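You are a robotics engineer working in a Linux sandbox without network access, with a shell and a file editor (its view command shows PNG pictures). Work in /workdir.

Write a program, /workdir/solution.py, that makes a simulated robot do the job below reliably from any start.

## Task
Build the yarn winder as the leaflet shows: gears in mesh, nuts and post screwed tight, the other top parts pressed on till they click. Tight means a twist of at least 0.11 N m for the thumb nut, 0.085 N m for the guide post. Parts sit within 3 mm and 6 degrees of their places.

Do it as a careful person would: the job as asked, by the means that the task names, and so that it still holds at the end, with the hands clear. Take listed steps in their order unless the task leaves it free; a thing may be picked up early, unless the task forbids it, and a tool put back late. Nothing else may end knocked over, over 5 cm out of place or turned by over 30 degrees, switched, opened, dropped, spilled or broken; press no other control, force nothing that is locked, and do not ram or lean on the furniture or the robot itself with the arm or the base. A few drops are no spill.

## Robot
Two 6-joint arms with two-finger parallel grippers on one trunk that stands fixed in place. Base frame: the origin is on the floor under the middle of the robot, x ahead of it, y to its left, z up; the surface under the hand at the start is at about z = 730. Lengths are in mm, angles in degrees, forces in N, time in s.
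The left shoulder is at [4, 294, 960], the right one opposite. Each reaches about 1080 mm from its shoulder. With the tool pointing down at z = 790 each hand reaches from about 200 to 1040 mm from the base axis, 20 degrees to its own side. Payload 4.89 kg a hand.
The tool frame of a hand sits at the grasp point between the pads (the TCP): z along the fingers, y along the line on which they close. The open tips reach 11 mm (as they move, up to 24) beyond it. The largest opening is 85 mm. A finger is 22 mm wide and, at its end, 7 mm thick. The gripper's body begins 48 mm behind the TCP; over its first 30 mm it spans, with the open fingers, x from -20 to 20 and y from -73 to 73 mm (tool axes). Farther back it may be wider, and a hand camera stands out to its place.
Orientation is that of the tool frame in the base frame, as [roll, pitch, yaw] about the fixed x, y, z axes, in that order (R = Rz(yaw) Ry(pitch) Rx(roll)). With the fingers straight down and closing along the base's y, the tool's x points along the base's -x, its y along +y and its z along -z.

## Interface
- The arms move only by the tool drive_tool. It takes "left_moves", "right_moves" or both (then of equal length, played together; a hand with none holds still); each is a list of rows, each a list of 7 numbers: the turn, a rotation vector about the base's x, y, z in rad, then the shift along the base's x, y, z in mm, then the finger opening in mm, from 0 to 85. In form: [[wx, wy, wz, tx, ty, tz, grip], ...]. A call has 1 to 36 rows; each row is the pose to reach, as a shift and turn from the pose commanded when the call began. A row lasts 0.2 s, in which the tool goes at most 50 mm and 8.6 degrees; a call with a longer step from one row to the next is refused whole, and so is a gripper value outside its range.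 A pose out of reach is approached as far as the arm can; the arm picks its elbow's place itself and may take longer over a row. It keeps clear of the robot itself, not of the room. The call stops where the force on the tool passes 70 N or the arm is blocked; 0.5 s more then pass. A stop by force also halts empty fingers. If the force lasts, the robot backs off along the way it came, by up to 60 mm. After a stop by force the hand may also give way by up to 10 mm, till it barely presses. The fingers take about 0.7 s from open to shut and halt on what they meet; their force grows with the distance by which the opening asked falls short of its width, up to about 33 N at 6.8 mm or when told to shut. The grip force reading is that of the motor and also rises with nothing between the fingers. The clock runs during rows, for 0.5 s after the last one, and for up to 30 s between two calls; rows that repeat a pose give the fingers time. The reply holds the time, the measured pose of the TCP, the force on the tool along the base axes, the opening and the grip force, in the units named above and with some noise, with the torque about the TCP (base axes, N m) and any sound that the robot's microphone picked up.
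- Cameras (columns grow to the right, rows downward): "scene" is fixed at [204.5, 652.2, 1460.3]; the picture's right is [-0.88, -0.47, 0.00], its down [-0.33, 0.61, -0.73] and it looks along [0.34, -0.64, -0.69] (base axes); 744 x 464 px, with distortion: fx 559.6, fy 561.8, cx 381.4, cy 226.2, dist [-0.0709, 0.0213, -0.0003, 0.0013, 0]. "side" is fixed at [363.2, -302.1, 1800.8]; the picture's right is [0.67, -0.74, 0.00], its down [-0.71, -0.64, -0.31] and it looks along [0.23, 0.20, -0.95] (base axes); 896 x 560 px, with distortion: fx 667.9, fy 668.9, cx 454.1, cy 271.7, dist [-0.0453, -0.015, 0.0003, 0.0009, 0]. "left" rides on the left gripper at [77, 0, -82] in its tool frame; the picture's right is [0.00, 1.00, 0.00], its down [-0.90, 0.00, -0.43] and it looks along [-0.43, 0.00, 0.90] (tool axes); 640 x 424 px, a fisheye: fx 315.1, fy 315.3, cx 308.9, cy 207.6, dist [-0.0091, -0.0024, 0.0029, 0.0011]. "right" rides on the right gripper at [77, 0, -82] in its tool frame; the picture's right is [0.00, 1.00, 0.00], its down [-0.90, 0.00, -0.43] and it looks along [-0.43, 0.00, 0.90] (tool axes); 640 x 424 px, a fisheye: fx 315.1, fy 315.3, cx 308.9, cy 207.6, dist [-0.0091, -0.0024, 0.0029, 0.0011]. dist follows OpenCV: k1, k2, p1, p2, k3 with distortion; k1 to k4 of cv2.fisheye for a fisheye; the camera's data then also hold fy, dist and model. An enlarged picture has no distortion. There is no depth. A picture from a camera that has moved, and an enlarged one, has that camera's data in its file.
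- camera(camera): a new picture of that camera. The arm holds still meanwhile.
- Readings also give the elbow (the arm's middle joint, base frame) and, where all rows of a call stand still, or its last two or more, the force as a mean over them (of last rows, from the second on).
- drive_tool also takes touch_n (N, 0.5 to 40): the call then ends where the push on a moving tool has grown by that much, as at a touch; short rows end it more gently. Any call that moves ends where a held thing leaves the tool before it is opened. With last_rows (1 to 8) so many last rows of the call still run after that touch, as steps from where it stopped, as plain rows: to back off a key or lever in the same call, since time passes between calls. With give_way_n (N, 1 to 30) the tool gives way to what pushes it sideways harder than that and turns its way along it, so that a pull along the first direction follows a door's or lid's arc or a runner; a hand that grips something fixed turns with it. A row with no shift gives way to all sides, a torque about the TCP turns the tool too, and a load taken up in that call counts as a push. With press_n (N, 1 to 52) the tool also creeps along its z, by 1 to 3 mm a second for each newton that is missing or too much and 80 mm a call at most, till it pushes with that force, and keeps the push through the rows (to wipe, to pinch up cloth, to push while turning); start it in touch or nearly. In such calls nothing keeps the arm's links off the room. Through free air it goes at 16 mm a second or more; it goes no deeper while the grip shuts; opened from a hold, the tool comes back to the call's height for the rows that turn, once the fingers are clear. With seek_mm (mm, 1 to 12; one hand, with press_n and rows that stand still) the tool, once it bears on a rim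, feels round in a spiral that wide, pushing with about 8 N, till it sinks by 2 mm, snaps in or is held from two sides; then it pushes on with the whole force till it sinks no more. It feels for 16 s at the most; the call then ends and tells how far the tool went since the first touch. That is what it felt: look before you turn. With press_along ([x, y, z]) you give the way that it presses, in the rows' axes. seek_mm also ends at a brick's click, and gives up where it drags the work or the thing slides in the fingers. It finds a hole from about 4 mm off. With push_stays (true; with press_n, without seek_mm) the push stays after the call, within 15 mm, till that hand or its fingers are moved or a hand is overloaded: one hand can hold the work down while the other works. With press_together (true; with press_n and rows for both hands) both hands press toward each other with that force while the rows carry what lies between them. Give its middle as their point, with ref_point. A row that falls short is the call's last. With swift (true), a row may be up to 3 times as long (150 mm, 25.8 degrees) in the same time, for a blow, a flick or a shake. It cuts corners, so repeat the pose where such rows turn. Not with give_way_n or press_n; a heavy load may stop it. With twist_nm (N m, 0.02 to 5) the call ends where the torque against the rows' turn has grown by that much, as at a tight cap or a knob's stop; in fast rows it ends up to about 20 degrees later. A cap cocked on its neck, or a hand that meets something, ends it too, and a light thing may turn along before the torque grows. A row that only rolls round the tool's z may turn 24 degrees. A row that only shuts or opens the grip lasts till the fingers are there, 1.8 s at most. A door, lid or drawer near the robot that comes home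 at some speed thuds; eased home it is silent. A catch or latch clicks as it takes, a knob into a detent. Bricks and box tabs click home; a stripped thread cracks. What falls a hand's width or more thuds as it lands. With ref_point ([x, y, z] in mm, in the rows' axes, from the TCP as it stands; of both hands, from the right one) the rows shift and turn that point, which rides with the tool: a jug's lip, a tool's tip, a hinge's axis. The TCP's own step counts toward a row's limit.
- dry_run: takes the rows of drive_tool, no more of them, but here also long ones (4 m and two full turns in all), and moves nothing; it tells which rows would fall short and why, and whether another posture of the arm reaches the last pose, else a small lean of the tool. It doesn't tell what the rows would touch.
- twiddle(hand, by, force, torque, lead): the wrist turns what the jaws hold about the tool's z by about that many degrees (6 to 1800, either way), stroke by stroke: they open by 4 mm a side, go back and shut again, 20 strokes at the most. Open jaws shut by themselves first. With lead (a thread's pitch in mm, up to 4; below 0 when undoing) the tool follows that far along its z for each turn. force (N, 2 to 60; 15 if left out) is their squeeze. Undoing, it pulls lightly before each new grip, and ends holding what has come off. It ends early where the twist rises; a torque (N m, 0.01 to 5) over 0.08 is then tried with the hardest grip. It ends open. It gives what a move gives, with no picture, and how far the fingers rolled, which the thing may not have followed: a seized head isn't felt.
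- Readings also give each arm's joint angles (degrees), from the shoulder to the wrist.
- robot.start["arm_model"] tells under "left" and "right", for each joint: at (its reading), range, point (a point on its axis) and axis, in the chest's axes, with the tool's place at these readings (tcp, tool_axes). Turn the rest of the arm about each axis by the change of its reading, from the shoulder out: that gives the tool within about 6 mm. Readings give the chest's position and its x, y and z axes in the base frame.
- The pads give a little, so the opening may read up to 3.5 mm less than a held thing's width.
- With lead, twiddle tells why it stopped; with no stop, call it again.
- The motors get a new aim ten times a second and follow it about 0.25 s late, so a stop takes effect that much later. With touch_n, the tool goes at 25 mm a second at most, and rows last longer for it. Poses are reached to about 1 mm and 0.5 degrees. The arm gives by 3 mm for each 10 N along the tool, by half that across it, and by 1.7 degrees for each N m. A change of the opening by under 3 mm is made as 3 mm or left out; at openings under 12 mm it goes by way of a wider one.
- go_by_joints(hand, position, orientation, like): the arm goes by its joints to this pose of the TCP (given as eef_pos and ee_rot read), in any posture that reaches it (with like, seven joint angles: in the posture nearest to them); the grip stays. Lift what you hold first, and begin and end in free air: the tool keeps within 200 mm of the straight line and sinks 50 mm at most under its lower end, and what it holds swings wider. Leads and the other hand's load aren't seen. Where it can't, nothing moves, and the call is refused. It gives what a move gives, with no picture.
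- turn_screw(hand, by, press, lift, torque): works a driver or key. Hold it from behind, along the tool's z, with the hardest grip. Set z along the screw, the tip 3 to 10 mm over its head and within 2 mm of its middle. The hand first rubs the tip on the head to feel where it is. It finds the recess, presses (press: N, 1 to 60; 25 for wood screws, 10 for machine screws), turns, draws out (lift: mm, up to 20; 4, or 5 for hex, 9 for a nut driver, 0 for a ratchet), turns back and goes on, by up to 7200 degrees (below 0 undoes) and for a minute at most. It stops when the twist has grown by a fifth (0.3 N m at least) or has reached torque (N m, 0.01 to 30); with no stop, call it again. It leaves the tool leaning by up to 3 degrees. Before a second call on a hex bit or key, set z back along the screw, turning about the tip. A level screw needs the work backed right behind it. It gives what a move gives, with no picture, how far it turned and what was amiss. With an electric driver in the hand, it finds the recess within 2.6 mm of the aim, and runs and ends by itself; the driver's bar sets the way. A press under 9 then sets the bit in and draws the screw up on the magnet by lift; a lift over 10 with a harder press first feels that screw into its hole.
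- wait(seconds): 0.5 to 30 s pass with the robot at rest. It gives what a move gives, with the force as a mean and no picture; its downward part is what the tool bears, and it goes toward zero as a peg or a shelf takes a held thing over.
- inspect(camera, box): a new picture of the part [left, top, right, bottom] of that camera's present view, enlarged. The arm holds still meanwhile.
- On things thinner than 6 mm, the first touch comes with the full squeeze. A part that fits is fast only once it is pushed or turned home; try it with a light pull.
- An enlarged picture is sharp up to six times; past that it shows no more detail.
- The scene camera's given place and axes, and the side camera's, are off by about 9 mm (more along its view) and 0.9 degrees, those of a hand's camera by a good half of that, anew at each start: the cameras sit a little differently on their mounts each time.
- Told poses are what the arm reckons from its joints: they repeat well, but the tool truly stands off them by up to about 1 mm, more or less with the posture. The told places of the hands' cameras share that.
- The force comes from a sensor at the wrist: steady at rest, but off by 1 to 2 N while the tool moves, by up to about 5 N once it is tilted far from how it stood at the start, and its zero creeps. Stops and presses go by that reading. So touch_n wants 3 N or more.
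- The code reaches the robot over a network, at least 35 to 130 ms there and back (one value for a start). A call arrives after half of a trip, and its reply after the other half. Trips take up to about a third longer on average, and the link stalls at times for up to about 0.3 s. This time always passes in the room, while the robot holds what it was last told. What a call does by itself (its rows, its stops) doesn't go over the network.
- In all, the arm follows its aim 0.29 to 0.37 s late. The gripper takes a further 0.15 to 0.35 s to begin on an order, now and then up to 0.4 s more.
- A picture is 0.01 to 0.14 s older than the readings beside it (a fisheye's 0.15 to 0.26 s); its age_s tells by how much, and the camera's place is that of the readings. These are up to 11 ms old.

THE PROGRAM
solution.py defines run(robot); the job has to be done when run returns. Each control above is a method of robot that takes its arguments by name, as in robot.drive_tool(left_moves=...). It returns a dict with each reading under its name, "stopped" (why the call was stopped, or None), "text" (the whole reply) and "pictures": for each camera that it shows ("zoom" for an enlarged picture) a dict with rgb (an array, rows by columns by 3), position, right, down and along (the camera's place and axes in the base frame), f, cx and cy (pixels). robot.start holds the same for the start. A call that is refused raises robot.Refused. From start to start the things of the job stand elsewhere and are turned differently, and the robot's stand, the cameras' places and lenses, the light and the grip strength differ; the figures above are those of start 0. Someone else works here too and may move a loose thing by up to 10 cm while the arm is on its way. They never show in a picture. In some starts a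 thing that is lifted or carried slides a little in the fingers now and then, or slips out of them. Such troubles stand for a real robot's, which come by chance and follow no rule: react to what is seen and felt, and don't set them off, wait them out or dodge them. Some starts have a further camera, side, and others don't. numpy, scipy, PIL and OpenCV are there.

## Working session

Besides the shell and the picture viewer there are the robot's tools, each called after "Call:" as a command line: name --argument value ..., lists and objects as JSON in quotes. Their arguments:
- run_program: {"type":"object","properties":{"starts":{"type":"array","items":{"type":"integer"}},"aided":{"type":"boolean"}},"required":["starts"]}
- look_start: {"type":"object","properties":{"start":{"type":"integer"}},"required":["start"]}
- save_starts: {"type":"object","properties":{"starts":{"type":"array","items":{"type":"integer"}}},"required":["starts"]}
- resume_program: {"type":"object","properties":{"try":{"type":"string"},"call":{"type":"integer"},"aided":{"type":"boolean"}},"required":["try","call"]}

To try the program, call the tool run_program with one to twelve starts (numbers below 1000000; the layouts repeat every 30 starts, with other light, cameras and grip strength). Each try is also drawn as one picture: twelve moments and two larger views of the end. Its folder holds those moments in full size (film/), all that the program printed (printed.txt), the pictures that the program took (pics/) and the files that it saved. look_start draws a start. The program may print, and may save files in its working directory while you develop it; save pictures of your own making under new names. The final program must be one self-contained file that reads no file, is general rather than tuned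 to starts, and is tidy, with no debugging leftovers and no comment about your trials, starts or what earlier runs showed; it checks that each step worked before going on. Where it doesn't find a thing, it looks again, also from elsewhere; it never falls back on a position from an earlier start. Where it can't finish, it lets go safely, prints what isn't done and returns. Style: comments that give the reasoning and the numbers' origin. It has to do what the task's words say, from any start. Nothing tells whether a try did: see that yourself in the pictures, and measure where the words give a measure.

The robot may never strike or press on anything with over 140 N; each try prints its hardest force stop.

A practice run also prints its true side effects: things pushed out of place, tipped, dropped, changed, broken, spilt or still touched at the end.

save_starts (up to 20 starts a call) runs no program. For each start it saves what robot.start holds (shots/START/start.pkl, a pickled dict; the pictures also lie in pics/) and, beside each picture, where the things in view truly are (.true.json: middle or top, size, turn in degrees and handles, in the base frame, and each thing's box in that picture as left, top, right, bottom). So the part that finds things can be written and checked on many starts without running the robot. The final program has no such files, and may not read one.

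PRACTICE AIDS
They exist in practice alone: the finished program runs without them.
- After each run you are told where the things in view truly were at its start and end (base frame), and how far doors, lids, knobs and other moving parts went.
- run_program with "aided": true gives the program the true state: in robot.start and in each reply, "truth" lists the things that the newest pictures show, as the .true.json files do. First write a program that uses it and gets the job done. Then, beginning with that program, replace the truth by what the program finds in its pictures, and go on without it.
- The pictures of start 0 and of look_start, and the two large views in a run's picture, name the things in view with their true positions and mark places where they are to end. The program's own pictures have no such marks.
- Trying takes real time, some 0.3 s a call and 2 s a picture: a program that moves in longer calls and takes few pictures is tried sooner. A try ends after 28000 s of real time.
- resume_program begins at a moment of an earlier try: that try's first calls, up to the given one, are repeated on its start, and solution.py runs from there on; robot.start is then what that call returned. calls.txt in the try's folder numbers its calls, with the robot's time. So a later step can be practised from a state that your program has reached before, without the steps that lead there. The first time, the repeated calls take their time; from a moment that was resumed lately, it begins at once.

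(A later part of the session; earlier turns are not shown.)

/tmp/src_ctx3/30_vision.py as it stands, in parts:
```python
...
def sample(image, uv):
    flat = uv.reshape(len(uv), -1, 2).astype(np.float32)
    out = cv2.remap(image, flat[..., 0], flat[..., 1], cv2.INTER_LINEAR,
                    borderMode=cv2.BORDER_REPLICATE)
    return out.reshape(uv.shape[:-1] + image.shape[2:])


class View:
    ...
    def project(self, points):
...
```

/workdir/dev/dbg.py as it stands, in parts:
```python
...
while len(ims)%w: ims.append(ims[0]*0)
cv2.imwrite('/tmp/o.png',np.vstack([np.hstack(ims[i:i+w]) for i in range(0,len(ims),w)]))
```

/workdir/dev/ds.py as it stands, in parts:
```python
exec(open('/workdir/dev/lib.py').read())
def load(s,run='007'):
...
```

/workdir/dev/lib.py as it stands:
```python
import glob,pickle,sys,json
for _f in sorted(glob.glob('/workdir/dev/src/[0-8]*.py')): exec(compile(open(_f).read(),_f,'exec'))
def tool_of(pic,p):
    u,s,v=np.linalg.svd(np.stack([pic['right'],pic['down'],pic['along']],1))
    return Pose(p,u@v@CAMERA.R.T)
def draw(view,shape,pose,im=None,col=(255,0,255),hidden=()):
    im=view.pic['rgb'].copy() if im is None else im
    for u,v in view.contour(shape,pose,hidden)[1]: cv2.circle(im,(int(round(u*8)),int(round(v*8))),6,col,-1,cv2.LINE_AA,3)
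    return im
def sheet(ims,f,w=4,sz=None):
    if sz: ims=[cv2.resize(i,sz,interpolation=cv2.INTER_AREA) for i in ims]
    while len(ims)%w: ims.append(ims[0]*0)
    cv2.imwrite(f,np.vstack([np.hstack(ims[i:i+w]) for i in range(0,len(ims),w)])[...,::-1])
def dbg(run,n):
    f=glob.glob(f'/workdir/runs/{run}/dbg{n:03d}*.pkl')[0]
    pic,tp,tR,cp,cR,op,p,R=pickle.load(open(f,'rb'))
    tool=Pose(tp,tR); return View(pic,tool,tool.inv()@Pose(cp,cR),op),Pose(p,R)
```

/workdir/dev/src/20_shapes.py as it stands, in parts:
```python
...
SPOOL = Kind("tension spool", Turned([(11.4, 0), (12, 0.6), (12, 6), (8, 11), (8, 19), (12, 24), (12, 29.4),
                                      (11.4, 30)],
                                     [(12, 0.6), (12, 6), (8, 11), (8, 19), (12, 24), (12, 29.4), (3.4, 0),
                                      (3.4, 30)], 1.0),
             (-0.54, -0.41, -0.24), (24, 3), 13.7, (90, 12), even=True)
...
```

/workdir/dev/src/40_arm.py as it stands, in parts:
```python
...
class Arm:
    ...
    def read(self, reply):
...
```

Call:
run_program --starts '[1,2]' --aided true

```text
start 1: the program ran to its end; ended at 1203 s after 407 calls; force stops 0; side effects: none; picture: runs/016_start1/film.png
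truly, at the start (base frame, mm): gear spacer middle [748.0, -109.0, 735.0], turned 29.0 degrees; gear spacer middle [715.0, -182.0, 735.0], turned -12.0 degrees; gear spacer middle [869.0, -218.0, 735.0], turned -67.0 degrees; large gear middle [686.0, -282.0, 745.0], turned 157.0 degrees; middle gear middle [559.0, -163.0, 741.0], turned -112.0 degrees; small gear middle [752.0, -419.0, 755.0], turned 92.0 degrees; thumb nut middle [892.0, 317.0, 736.0], turned 12.0 degrees; thumb nut middle [766.0, 230.0, 736.0], turned 95.0 degrees; thumb nut middle [815.0, 377.0, 736.0], turned -101.0 degrees; crank handle middle [478.0, -385.0, 741.0], turned 148.0 degrees; yarn platter middle [785.0, 123.0, 738.0], turned 159.0 degrees; winding cone middle [507.0, 234.0, 752.0], turned 140.0 degrees; tension spool middle [571.0, -365.0, 741.0], turned -67.0 degrees; guide post middle [517.0, 60.0, 740.0], turned -90.0 degrees; guide eye middle [622.0, 216.0, 738.0], turned 7.0 degrees; braiding bobbin middle [605.0, 467.0, 748.0], turned -90.0 degrees
truly, at the end (base frame, mm): gear spacer middle [670.0, -105.0, 755.0], turned -1.0 degrees; gear spacer middle [670.0, -32.0, 755.0], turned 33.0 degrees; gear spacer middle [670.0, 13.0, 755.0], turned -130.0 degrees; large gear middle [670.0, -105.0, 775.0], turned -90.0 degrees; middle gear middle [670.0, -32.0, 771.0], turned -80.0 degrees; small gear middle [670.0, 13.0, 785.0], turned 90.0 degrees; thumb nut middle [670.0, -105.0, 790.0], turned -16.0 degrees; thumb nut middle [670.0, -32.0, 790.0], turned 111.0 degrees; thumb nut middle [670.0, 13.0, 824.0], turned -132.0 degrees; crank handle middle [478.0, -385.0, 741.0], turned 148.0 degrees; yarn platter middle [670.0, 13.0, 808.0], turned 160.0 degrees; winding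 cone middle [507.0, 234.0, 752.0], turned 140.0 degrees; tension spool middle [705.0, 102.0, 765.0], turned -93.0 degrees; guide post middle [640.0, 102.0, 791.0], turned 66.0 degrees; guide eye middle [622.0, 216.0, 738.0], turned 7.0 degrees; braiding bobbin middle [605.0, 467.0, 748.0], turned -90.0 degrees
-0.7 -0.3] tilt 180/0 yaw -91.0/180 dbg 42
put on tension spool on the rear pin left [ 0.12 -0.26  0.15] stopped in row 10 (left hand): the force on the tool changed by as much as was asked; the commanded pose now lies on the row's line, as far along as the tool got [-0.8, 0.0, 0.4]
== checkpoint put call 352 cpu 43
press 14 [705.2 102.9 777.3] None [-4.4, 1.0, 13.3]
press 19 [705.2 102.9 777.3] None [-6.4, 1.9, 19.1]
press 20 [705.3 103.5 803.5] None [-6.0, 1.9, 19.1]
press 27 [705.5 103.5 803.4] None [-7.4, 2.8, 27.3]
press 34 [705.5 103.5 803.4] None [-10.2, 3.2, 33.7]
press 40 [705.5 103.5 803.4] None [-11.5, 4.3, 39.4]
seen tension spool on the rear pin [-0.13 -0.14  0.02] -0.0 0.75 T:[-0.4 -0.8  0.2] tilt 180/0 yaw -91.0/-180
put on tension spool on the rear pin left [-0.83  0.03  0.92] stopped in row 2 (left hand): the force on the tool changed by as much as was asked; the commanded pose now lies on the row's line, as far along as the tool got [-0.4, -0.7, 0.7]
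press 14 [705.5 101.9 773.3] None [-4.6, 1.0, 13.4]
press 19 [705.5 101.9 773.3] None [-6.2, 1.7, 17.5]
press 20 [706.1 102.5 803.5] None [-5.4, 2.1, 19.3]
press 27 [706.2 102.5 803.5] None [-7.4, 2.7, 25.6]
press 34 [706.3 102.5 803.5] None [-9.4, 4.1, 34.0]
press 40 [706.4 102.6 803.5] None [-10.9, 4.1, 38.2]
seen tension spool on the rear pin [ 0.22  0.19 -0.1 ] -0.0 0.68 T:[-0.  -1.5  0.3] tilt 180/0 yaw -93.0/-180
put on tension spool on the rear pin left [ 0.1 -0.2  0.8] stopped in row 2 (left hand): the force on the tool changed by as much as was asked; the commanded pose now lies on the row's line, as far along as the tool got [-0.6, -0.2, 1.5]
press 14 [704.5 102.6 772.9] None [-5.3, 1.5, 15.7]
press 19 [704.5 102.5 772.9] None [-5.5, 2.0, 17.8]
press 20 [705.7 102.9 803.3] None [-6.3, 1.9, 19.4]
press 27 [705.7 102.9 803.3] None [-6.3, 4.6, 27.4]
press 34 [705.7 102.9 803.3] None [-8.0, 4.9, 33.6]
press 40 [705.7 102.9 803.3] None [-9.7, 5.3, 39.8]
seen tension spool on the rear pin [0.21 0.13 0.1 ] -0.0 0.61 T:[-0.  -0.6  0.1] tilt 180/0 yaw -93.0/-180
put on tension spool on the rear pin left [0.  0.  0.9] stopped in row 2 (left hand): the force on the tool changed by as much as was asked; the commanded pose now lies on the row's line, as far along as the tool got [-1.1, -0.3, 1.3]
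Stopped because the tension spool is on its pin, but doesn't go home. Not done: tension spool on the rear pin, guide eye on the front stud, winding cone on the tall axle, crank handle on the crank pin.

start 2: the program ran to its end; ended at 1383 s after 536 calls; force stops 0; side effects: none; picture: runs/016_start2/film.png
truly, at the start (base frame, mm): gear spacer middle [621.0, -365.0, 735.0], turned -56.0 degrees; gear spacer middle [593.0, -81.0, 735.0], turned -121.0 degrees; gear spacer middle [500.0, -440.0, 735.0], turned -37.0 degrees; large gear middle [655.0, -256.0, 745.0], turned -33.0 degrees; middle gear middle [937.0, -441.0, 741.0], turned -40.0 degrees; small gear middle [814.0, -257.0, 755.0], turned -26.0 degrees; thumb nut middle [759.0, -89.0, 736.0], turned -88.0 degrees; thumb nut middle [583.0, -18.0, 736.0], turned 58.0 degrees; thumb nut middle [829.0, 87.0, 736.0], turned 138.0 degrees; crank handle middle [964.0, -298.0, 741.0], turned 62.0 degrees; yarn platter middle [745.0, 207.0, 738.0], turned -9.0 degrees; winding cone middle [529.0, 119.0, 752.0], turned 47.0 degrees; tension spool middle [767.0, -401.0, 741.0], turned -110.0 degrees; guide post middle [604.0, 241.0, 740.0], turned 35.0 degrees; guide eye middle [831.0, 315.0, 738.0], turned 134.0 degrees
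truly, at the end (base frame, mm): gear spacer middle [670.0, -32.0, 755.0], turned -11.0 degrees; gear spacer middle [670.0, -105.0, 755.0], turned -141.0 degrees; gear spacer middle [670.0, 13.0, 755.0], turned -37.0 degrees; large gear middle [670.0, -105.0, 775.0], turned -87.0 degrees; middle gear middle [670.0, -32.0, 771.0], turned 57.0 degrees; small gear middle [670.0, 14.0, 785.0], turned 1.0 degrees; thumb nut middle [670.0, -105.0, 790.0], turned -24.0 degrees; thumb nut middle [670.0, -32.0, 789.0], turned 118.0 degrees; thumb nut middle [670.0, 14.0, 824.0], turned 116.0 degrees; crank handle middle [672.0, -136.0, 797.0], turned 26.0 degrees; yarn platter middle [670.0, 14.0, 808.0], turned -9.0 degrees; winding cone middle [670.0, 14.0, 850.0], turned -91.0 degrees; tension spool middle [705.0, 102.0, 765.0], turned -77.0 degrees; guide post middle [640.0, 102.0, 791.0], turned 64.0 degrees; guide eye middle [640.0, 102.0, 838.0], turned -90.0 degrees; braiding bobbin middle [605.0, 467.0, 748.0], turned -90.0 degrees
 0.56 [ 0.9  0.3 -0.2] 0.01
   same 0.57 slid 0.25 [1.5 0.4 5.8] 0.05
hold crank handle 0.57 [ 0.82  0.33 -0.15] [ 0.  -0.1 -0. ] 22.8 T:[ 0.1  0.7 -0.7] tilt 86/86 yaw 55.0/-117 dbg 62
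   same 0.75 slid 0.65 [-2.4  0.5  2.1] 0.05
   same 0.75 slid 0.25 [-0.1  0.5  6.1] 0.07
hold crank handle 0.75 [-1.03  0.44  0.42] [-0.   0.4  0. ] 22.4 T:[-0.3  0.   0.8] tilt 85/85 yaw -30.0/-156 dbg 63
set down [0.2 0.5 0.4] True [0.9, -0.1, 1.3]
locate crank handle right [ 544.7 -245.6  740.7] 0.57 T:[-0.7 -0.4  0.3] tilt 86/86 yaw -33.0/-158
plan stand right (180, 58, 0, False) 37 [ 505. -126.  730.]
locate crank handle right [ 545.4 -245.6  740.7] 0.61 T:[-1.4 -0.4  0.3] tilt 86/86 yaw -33.0/-158
grip 22.8 23.2 30.1 [-0.3 -0.  -0.4] [0.7, 0.0, 0.2]
   same 0.67 slid 0.46 [-3.   0.4  3.7] 0.07
   same 0.67 slid 0.48 [6.7 0.2 7.7] 0.03
hold crank handle 0.67 [ 0.59  0.21 -0.36] [-0.  -0.3 -0. ] 22.8 T:[ 0.6  0.5 -0.4] tilt 86/86 yaw -42.0/-150 dbg 64
   same 0.64 slid 0.64 [-0.1  0.4  0.1] 0.0
   same 0.64 slid 0.44 [-4.1  0.6  4.5] 0.09
hold crank handle 0.64 [-0.07  0.38  0.11] [-0. -0.  0.] 22.8 T:[-0.5 -0.1 -0.1] tilt 0/0 yaw -49.0/140 dbg 65
set down [ 0.2 -0.4  0.6] True [-0.9, 1.1, 1.8]
locate crank handle right [ 505.4 -126.3  756.7] 0.54 T:[-0.4 -0.7  0.3] tilt 0/0 yaw -49.0/0
plan mount right (15, 0, 0, False) 37 [ 671. -136.  770.]
locate crank handle right [ 505.7 -126.5  756.7] 0.47 T:[-0.7 -0.5  0.3] tilt 0/0 yaw -49.0/0
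grip 22.4 23.2 30.3 [-0.6  0.3 -0.4] [0.4, 0.0, 0.4]
   same 0.67 slid 0.67 [-0.6  0.4  1.8] 0.03
   same 0.67 slid 0.33 [-2.3  0.4  5.8] 0.09
hold crank handle 0.67 [0.64 0.34 0.14] [-0.  -0.4 -0. ] 22.4 T:[ 0.  -0.1  0.1] tilt 0/0 yaw -49.0/0 dbg 66
   same 0.79 slid 0.79 [-0.2  0.4  0.2] 0.0
   same 0.79 slid 0.28 [-1.2  0.2  6. ] 0.08
hold crank handle 0.79 [-0.15  0.37  0.16] [-0.   0.2  0. ] 22.4 T:[-0.   0.7  0.6] tilt 0/0 yaw 26.0/75 dbg 67
put on crank handle on the crank pin right [-0.1  -0.54  0.96] stopped in row 9 (right hand): the force on the tool changed by as much as was asked; the commanded pose now lies on the row's line, as far along as the tool got [0.1, -0.4, 1.9]
== checkpoint put call 530 cpu 67
press 14 [ 672.2 -136.6  821.7] None [-1.3, -3.7, 13.5]
   [ 532 heard snap ]
press 19 [ 672.3 -136.6  820.8] None [-1.3, -3.6, 19.5]
seen crank handle on the crank pin [ 0.01 -0.05 -0.5 ] 0.0 0.07 T:[ 0.9 -0.4  0.8] tilt 0/0 yaw 26.0/75
== checkpoint crank handle on the crank pin call 535 cpu 67
The yarn winder is built.
```

```bash
cd /workdir
grep -n -i "spool" runs/016_start1/printed.txt | cut -c1-170 | head -30; grep -n -i "spool" runs/016_start2/printed.txt | cut -c1-170; ls -la --time-style=full-iso runs/016_start1/ck*.pkl runs/016_start2/ck*.pkl | awk '{print $7,$9}' | sort | head -70; ls runs/016_start1/pics | grep png | tr '\n' ' '; echo; ls runs/016_start2/pics | grep png | tr '\n' ' '
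```

```text
3:stock [526.0, 396.0] [] [('thumb nut', [766.0, 230.0, 736.0], True), ('platter', [785.0, 123.0, 738.0], True), ('thumb nut', [891.0, 318.0, 736.0], True), ('spacer', [7
202:locate tension spool right [ 569.8 -364.4  740.6] 0.44 T:[ 1.2 -0.6  0.4] tilt 90/90 yaw -67.0/23
204:locate tension spool right [ 570.8 -364.9  740.5] 0.5 T:[ 0.2 -0.1  0.5] tilt 90/90 yaw -67.0/23
208:hold tension spool 0.67 [ 0.93  0.34 -0.35] [-0.  -0.1  0. ] 24.0 T:[-0.3 -0.7  1.3] tilt 90/90 yaw -67.0/-83 dbg 39
211:hold tension spool 0.72 [-0.21  0.43  0.2 ] [0. 0. 0.] 24.0 T:[ 1.1 -1.1 -0.1] tilt 180/0 yaw 88.0/180 dbg 40
214:locate tension spool left [ 548.2 -246.6  744.8] 0.67 T:[-1.2 -0.4  0.2] tilt 180/0 yaw 89.0/0
218:hold tension spool 0.73 [-0.1  -0.18  0.01] [-0.   0.2 -0. ] 23.6 T:[-0.4 -0.5  0.5] tilt 180/0 yaw 89.0/-0 dbg 41
221:hold tension spool 0.76 [-0.03 -0.24  0.07] [-0.  0.  0.] 23.6 T:[ 0.  -0.7 -0.3] tilt 180/0 yaw -91.0/180 dbg 42
222:put on tension spool on the rear pin left [ 0.12 -0.26  0.15] stopped in row 10 (left hand): the force on the tool changed by as much as was asked; the commanded pose
230:seen tension spool on the rear pin [-0.13 -0.14  0.02] -0.0 0.75 T:[-0.4 -0.8  0.2] tilt 180/0 yaw -91.0/-180
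231:put on tension spool on the rear pin left [-0.83  0.03  0.92] stopped in row 2 (left hand): the force on the tool changed by as much as was asked; the commanded pose 
238:seen tension spool on the rear pin [ 0.22  0.19 -0.1 ] -0.0 0.68 T:[-0.  -1.5  0.3] tilt 180/0 yaw -93.0/-180
239:put on tension spool on the rear pin left [ 0.1 -0.2  0.8] stopped in row 2 (left hand): the force on the tool changed by as much as was asked; the commanded pose now
246:seen tension spool on the rear pin [0.21 0.13 0.1 ] -0.0 0.61 T:[-0.  -0.6  0.1] tilt 180/0 yaw -93.0/-180
247:put on tension spool on the rear pin left [0.  0.  0.9] stopped in row 2 (left hand): the force on the tool changed by as much as was asked; the commanded pose now li
248:Stopped because the tension spool is on its pin, but doesn't go home. Not done: tension spool on the rear pin, guide eye on the front stud, winding cone on the tall a
3:stock [528.0, 396.0] [] [('thumb nut', [585.0, -21.0, 737.0], True), ('thumb nut', [828.0, 88.0, 737.0], True), ('thumb nut', [759.0, -91.0, 737.0], True), ('winding co
215:locate tension spool right [ 767.  -401.5  741.7] 0.43 T:[-0.   0.5 -0.7] tilt 90/90 yaw -110.0/160
217:locate tension spool right [ 767.2 -400.8  741.6] 0.59 T:[-0.2 -0.2 -0.6] tilt 90/90 yaw -110.0/160
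221:hold tension spool 0.56 [ 0.72  0.49 -0.4 ] [-0.   0.6 -0. ] 24.1 T:[ 0.3 -0.5  0.7] tilt 90/89 yaw -109.0/156 dbg 42
224:hold tension spool 0.8 [-1.14  0.4   1.47] [ 0.  -0.7  0. ] 24.1 T:[-0.1 -0.8  0.8] tilt 1/1 yaw -91.0/180 dbg 43
227:locate tension spool right [ 545.6 -246.4  744.7] 0.68 T:[-0.6 -0.6  0.3] tilt 0/0 yaw -91.0/0
231:hold tension spool 0.74 [0.05 0.45 0.08] [ 0.  -0.1 -0. ] 22.8 T:[-0.6 -0.1  0.9] tilt 0/0 yaw -91.0/-0 dbg 44
235:hold tension spool 0.74 [-0.    0.42  0.04] [-0.  0.  0.] 22.8 T:[-0.5 -0.1 -0.1] tilt 0/0 yaw -91.0/-0 dbg 45
238:hold tension spool 0.74 [-0.01  0.42  0.02] [ 0. -0. -0.] 22.8 T:[ 0.  -0.2  1. ] tilt 0/0 yaw -91.0/-0 dbg 46
241:locate tension spool right [ 545.5 -246.2  744.7] 0.68 T:[-0.5  0.2  0.3] tilt 0/0 yaw -91.0/0
245:hold tension spool 0.77 [ 0.11  0.42 -0.02] [ 0.  -0.1  0. ] 22.8 T:[-0.4 -0.1  0. ] tilt 0/0 yaw -92.0/-0 dbg 47
248:hold tension spool 0.83 [ 0.03  0.43 -0.04] [-0.  0.  0.] 22.8 T:[ 0.2 -0.6  0.5] tilt 0/0 yaw -77.0/15 dbg 48
249:put on tension spool on the rear pin right [-0.16  0.07  1.39] stopped in row 10 (right hand): the force on the tool changed by as much as was asked; the commanded po
254:seen tension spool on the rear pin [-0.09  0.31 -1.11] 0.0 0.41 T:[-0.7 -0.3  1.4] tilt 0/0 yaw -77.0/15
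255:== checkpoint tension spool on the rear pin call 383 cpu 50
19:44:58.604124022 runs/016_start1/ck47.pkl
19:44:59.055879545 runs/016_start2/ck47.pkl
19:45:29.031619738 runs/016_start1/ck60.pkl
19:45:31.977778473 runs/016_start1/ck63.pkl
19:45:50.712651566 runs/016_start2/ck74.pkl
19:45:53.428923784 runs/016_start2/ck77.pkl
19:45:54.265637104 runs/016_start1/ck75.pkl
19:45:57.199025029 runs/016_start1/ck78.pkl
19:46:14.037720736 runs/016_start2/ck90.pkl
19:46:17.049552086 runs/016_start2/ck93.pkl
19:46:21.588739326 runs/016_start1/ck92.pkl
19:46:24.605791246 runs/016_start1/ck95.pkl
19:46:52.251062688 runs/016_start2/ck120.pkl
19:46:54.813258975 runs/016_start2/ck123.pkl
19:47:08.962802422 runs/016_start1/ck127.pkl
19:47:11.891925537 runs/016_start1/ck130.pkl
19:47:28.216319554 runs/016_start2/ck139.pkl
19:47:33.046082376 runs/016_start2/ck142.pkl
19:47:33.926950344 runs/016_start1/ck145.pkl
19:47:36.989650491 runs/016_start1/ck148.pkl
19:48:01.607520684 runs/016_start1/ck163.pkl
19:48:04.759911866 runs/016_start1/ck166.pkl
19:48:23.297231401 runs/016_start2/ck175.pkl
19:48:27.448112944 runs/016_start2/ck178.pkl
19:49:15.521253668 runs/016_start2/ck193.pkl
19:49:17.142156122 runs/016_start1/ck199.pkl
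19:49:21.602385046 runs/016_start2/ck196.pkl
19:49:57.679069706 runs/016_start2/ck211.pkl
19:51:54.200038220 runs/016_start1/ck207.pkl
19:52:17.376152059 runs/016_start2/ck219.pkl
19:52:23.519889803 runs/016_start1/ck222.pkl
19:52:39.752615135 runs/016_start2/ck234.pkl
19:54:53.538424731 runs/016_start1/ck230.pkl
19:55:03.694646756 runs/016_start2/ck242.pkl
19:55:20.257792718 runs/016_start1/ck245.pkl
19:55:34.416128515 runs/016_start2/ck258.pkl
19:55:51.919858761 runs/016_start1/ck257.pkl
19:56:00.504214870 runs/016_start2/ck270.pkl
19:56:12.228815311 runs/016_start1/ck272.pkl
19:56:20.482999089 runs/016_start2/ck285.pkl
19:58:37.665625612 runs/016_start1/ck280.pkl
19:58:55.962813161 runs/016_start2/ck293.pkl
19:59:29.147885463 runs/016_start1/ck313.pkl
19:59:53.694840280 runs/016_start2/ck326.pkl
20:01:01.796991181 runs/016_start1/ck319.pkl
20:01:20.370548364 runs/016_start2/ck332.pkl
20:02:26.886779479 runs/016_start1/ck352.pkl
20:02:58.384506312 runs/016_start2/ck378.pkl
20:03:11.953713403 runs/016_start2/ck383.pkl
20:04:23.892869185 runs/016_start2/ck419.pkl
20:04:31.252956187 runs/016_start2/ck423.pkl
20:06:04.078526024 runs/016_start2/ck474.pkl
20:06:18.245530649 runs/016_start2/ck479.pkl
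20:07:36.291591397 runs/016_start2/ck530.pkl
20:07:50.021551669 runs/016_start2/ck535.pkl
000_left.png 000_right.png 000_scene.png 000_side.png 001_left.png 004_zoom.png 007_zoom.png 009_zoom.png 012_zoom.png 014_zoom.png 017_zoom.png 019_zoom.png 022_zoom.png 025_left.png 027_left.png 029_left.png 033_zoom.png 036_zoom.png 038_zoom.png 041_zoom.png 043_zoom.png 046_zoom.png 048_zoom.png 051_zoom.png 054_right.png 056_right.png 058_right.png 064_zoom.png 070_zoom.png 072_zoom.png 078_zoom.png 082_zoom.png 088_zoom.png 090_zoom.png 096_zoom.png 101_zoom.png 107_zoom.png 109_zoom.png 116_zoom.png 120_zoom.png 123_zoom.png 129_zoom.png 131_zoom.png 139_zoom.png 143_zoom.png 148_zoom.png 151_zoom.png 156_zoom.png 160_zoom.png 163_zoom.png 169_zoom.png 171_zoom.png 176_zoom.png 180_zoom.png 183_zoom.png 189_zoom.png 191_zoom.png 196_zoom.png 201_zoom.png 204_zoom.png 213_zoom.png 217_left.png 219_zoom.png 223_zoom.png 228_zoom.png 230_zoom.png 244_zoom.png 247_zoom.png 250_zoom.png 255_zoom.png 257_zoom.png 271_zoom.png 274_zoom.png 277_zoom.png 282_zoom.png 284_zoom.png 299_zoom.png 302_zoom.png 305_zoom.png 310_zoom.png 312_zoom.png 324_zoom.png 327_zoom.png 332_zoom.png 337_zoom.png 339_zoom.png 346_zoom.png 349_zoom.png 354_zoom.png 356_zoom.png 365_zoom.png 368_zoom.png 372_zoom.png 377_zoom.png 380_zoom.png 389_zoom.png 394_zoom.png 397_zoom.png 413_zoom.png 431_zoom.png 448_zoom.png 
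000_left.png 000_right.png 000_scene.png 000_side.png 001_left.png 004_zoom.png 007_zoom.png 009_zoom.png 012_zoom.png 014_zoom.png 017_zoom.png 019_zoom.png 022_zoom.png 025_left.png 027_left.png 029_left.png 033_zoom.png 036_zoom.png 038_zoom.png 041_zoom.png 043_zoom.png 046_zoom.png 048_zoom.png 051_zoom.png 054_right.png 056_right.png 058_right.png 062_zoom.png 068_zoom.png 070_zoom.png 081_zoom.png 087_zoom.png 089_zoom.png 095_zoom.png 100_zoom.png 106_zoom.png 108_zoom.png 114_zoom.png 118_zoom.png 123_zoom.png 126_zoom.png 134_zoom.png 139_zoom.png 142_zoom.png 148_zoom.png 152_zoom.png 155_zoom.png 161_zoom.png 163_zoom.png 170_zoom.png 173_zoom.png 178_zoom.png 183_zoom.png 186_zoom.png 193_zoom.png 197_zoom.png 202_zoom.png 204_zoom.png 210_zoom.png 213_zoom.png 216_zoom.png 222_zoom.png 224_zoom.png 229_zoom.png 233_zoom.png 236_zoom.png 241_zoom.png 243_zoom.png 257_zoom.png 260_zoom.png 263_zoom.png 268_zoom.png 270_zoom.png 282_zoom.png 287_zoom.png 290_zoom.png 295_zoom.png 297_zoom.png 312_zoom.png 315_zoom.png 318_zoom.png 323_zoom.png 325_zoom.png 337_zoom.png 340_zoom.png 344_zoom.png 349_zoom.png 352_zoom.png 359_zoom.png 362_zoom.png 367_zoom.png 369_zoom.png 378_zoom.png 382_zoom.png 385_zoom.png 390_zoom.png 392_zoom.png 400_zoom.png 405_zoom.png 407_zoom.png 409_zoom.png 416_zoom.png 421_zoom.png 423_zoom.png 430_zoom.png 436_zoom.png 440_zoom.png 445_zoom.png 448_zoom.png 455_zoom.png 458_zoom.png 463_zoom.png 465_zoom.png 471_zoom.png 475_zoom.png 478_zoom.png 483_zoom.png 490_left.png 492_zoom.png 497_zoom.png 502_zoom.png 504_zoom.png 512_zoom.png 515_zoom.png 520_zoom.png 522_zoom.png 529_zoom.png 532_zoom.png 534_zoom.png 537_zoom.png 542_zoom.png 544_zoom.png 551_zoom.png 554_zoom.png 560_zoom.png 562_zoom.png 569_zoom.png 572_zoom.png 577_zoom.png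 579_zoom.png 586_zoom.png 
```

View /workdir/runs/016_start2/film.png

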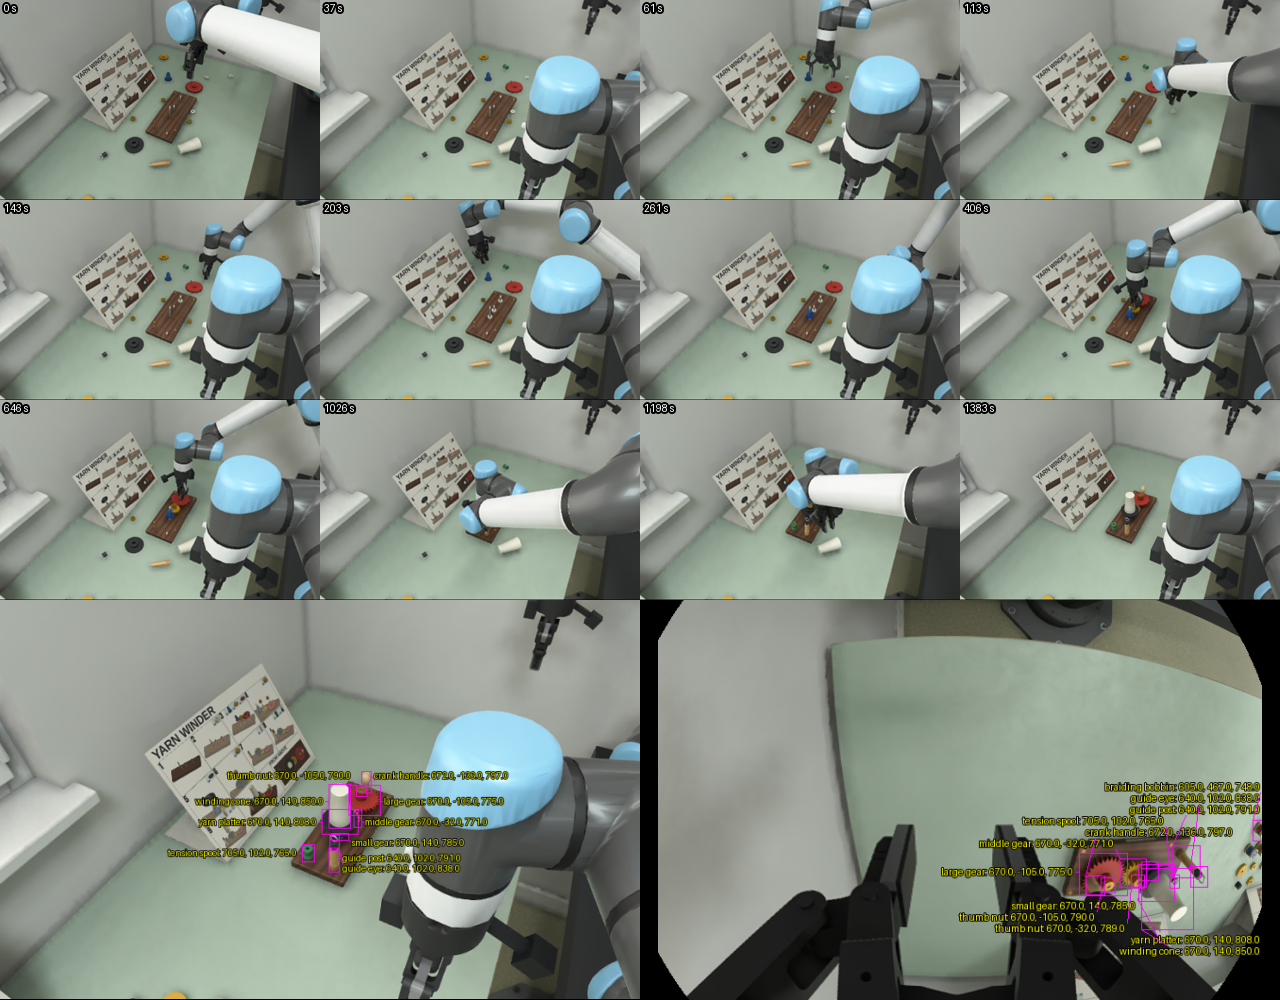

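```bash
cd /workdir && python3 - <<'E'
import cv2,numpy as np
L=[('016_start1',n) for n in (365,368,372,377,380,389,394,397,413)]+[('016_start2',n) for n in (378,382,385,390,392,400,405,407,423,430)]
def g(r,n):
    im=cv2.imread(f'runs/{r}/pics/{n}_zoom.png'); h=im.shape[0]; c=im[h//6:-h//6,h//6:-h//6]
    c=(255*(c/255.)**0.7).astype(np.uint8)
    return cv2.putText(cv2.resize(c,(384,384),interpolation=cv2.INTER_AREA),r[-1]+':'+str(n),(5,20),0,.7,(0,255,255))
ims=[g(*a) for a in L]+[np.zeros((384,384,3),np.uint8)]
cv2.imwrite('/tmp/o.png',np.vstack([np.hstack(ims[i:i+5]) for i in range(0,20,5)]))
E
sed -n 226,250p runs/016_start2/printed.txt | cut -c1-200
```

```text
plan mount right (15, 0, 0, False) 38 [706. 102. 750.]
locate tension spool right [ 545.6 -246.4  744.7] 0.68 T:[-0.6 -0.6  0.3] tilt 0/0 yaw -91.0/0
grip 22.8 24 30.7 [0.2 0.3 0. ] [0.1, 0.0, 0.2]
   same 0.74 slid 0.74 [0.1 0.4 0.1] 0.0
   same 0.74 slid 0.39 [-1.   0.6  6.2] 0.08
hold tension spool 0.74 [0.05 0.45 0.08] [ 0.  -0.1 -0. ] 22.8 T:[-0.6 -0.1  0.9] tilt 0/0 yaw -91.0/-0 dbg 44
SETBACK there is no free way for the hand
   same 0.74 slid 0.73 [-0.   0.4  0. ] 0.0
   same 0.74 slid 0.4 [-1.1  0.4  6.1] 0.08
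hold tension spool 0.74 [-0.    0.42  0.04] [-0.  0.  0.] 22.8 T:[-0.5 -0.1 -0.1] tilt 0/0 yaw -91.0/-0 dbg 45
   same 0.74 slid 0.74 [-0.   0.4  0. ] 0.0
   same 0.74 slid 0.4 [-1.1  0.5  6.1] 0.08
hold tension spool 0.74 [-0.01  0.42  0.02] [ 0. -0. -0.] 22.8 T:[ 0.  -0.2  1. ] tilt 0/0 yaw -91.0/-0 dbg 46
set down [-0.1 -0.4 -0.3] True [0.0, -0.1, 0.9]
plan mount right (15, 0, 0, False) 38 [706. 102. 750.]
locate tension spool right [ 545.5 -246.2  744.7] 0.68 T:[-0.5  0.2  0.3] tilt 0/0 yaw -91.0/0
grip 22.8 24 30.3 [-0.4 -0.2 -0.9] [-0.3, -0.2, 0.7]
   same 0.77 slid 0.77 [ 0.1  0.4 -0. ] 0.0
   same 0.77 slid 0.38 [-0.7  0.3  6.1] 0.08
hold tension spool 0.77 [ 0.11  0.42 -0.02] [ 0.  -0.1  0. ] 22.8 T:[-0.4 -0.1  0. ] tilt 0/0 yaw -92.0/-0 dbg 47
   same 0.83 slid 0.83 [ 0.   0.4 -0. ] 0.0
   same 0.83 slid 0.4 [-1.2  0.5  6.1] 0.08
hold tension spool 0.83 [ 0.03  0.43 -0.04] [-0.  0.  0.] 22.8 T:[ 0.2 -0.6  0.5] tilt 0/0 yaw -77.0/15 dbg 48
put on tension spool on the rear pin right [-0.16  0.07  1.39] stopped in row 10 (right hand): the force on the tool changed by as much as was asked; the commanded pose now lies on the row's line, as 
== checkpoint put call 378 cpu 50
```

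View /tmp/o.png

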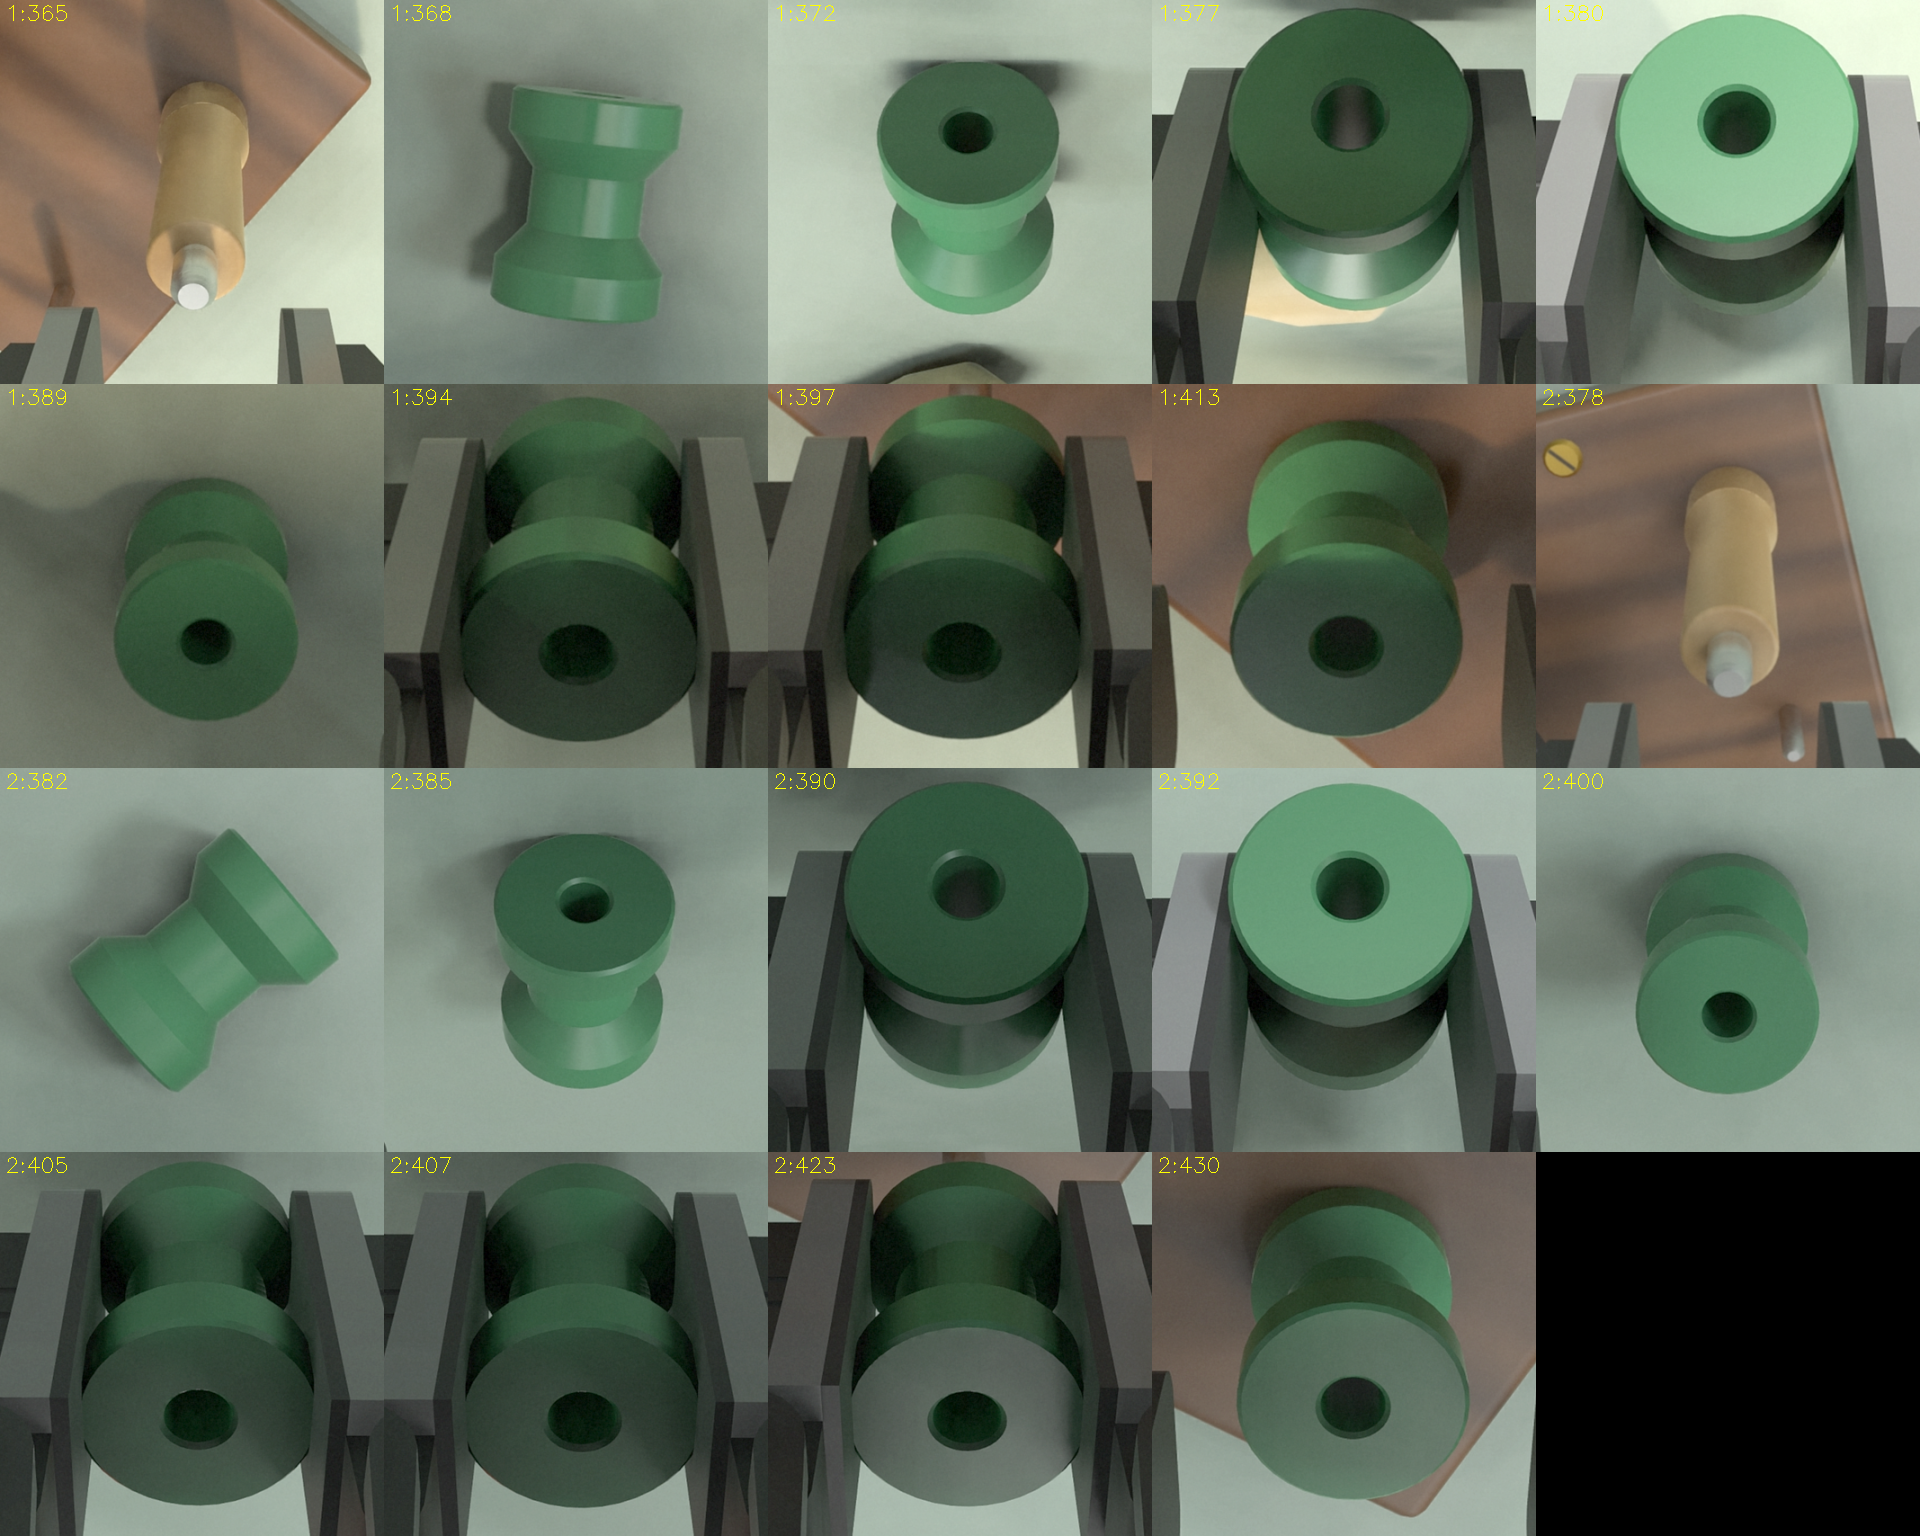

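```bash
cd /workdir && cat > /tmp/s1.py <<'E'
exec(open('/workdir/dev/lib.py').read())
import matplotlib; matplotlib.use('Agg'); import matplotlib.pyplot as plt
L=[('016_start1',39,'bot'),('016_start1',40,'bot'),('016_start1',41,'bot'),('016_start1',42,'bot'),('016_start2',42,'top'),('016_start2',43,'top'),('016_start2',44,'top'),('016_start2',48,'top')]
ims=[]
for r,n,t in L:
    v,p=dbg(r,n)
    g=np.arange(-13,13,0.06); x,y=np.meshgrid(g,g)
    im=sample(v.pic['rgb'],v.project(p@np.stack([x,y,0*x+30],-1)))
    im=(255*np.clip(im/np.percentile(im[100:-100,100:-100],99),0,1)**0.6).astype(np.uint8)
    ims.append(cv2.putText(im.copy(),t,(5,20),0,.7,(255,255,0)))
sheet(ims,'/tmp/o.png',4)
E
sed -i '/matplotlib/d' /tmp/s1.py; python3 /tmp/s1.py
```

```text
(no output)
```

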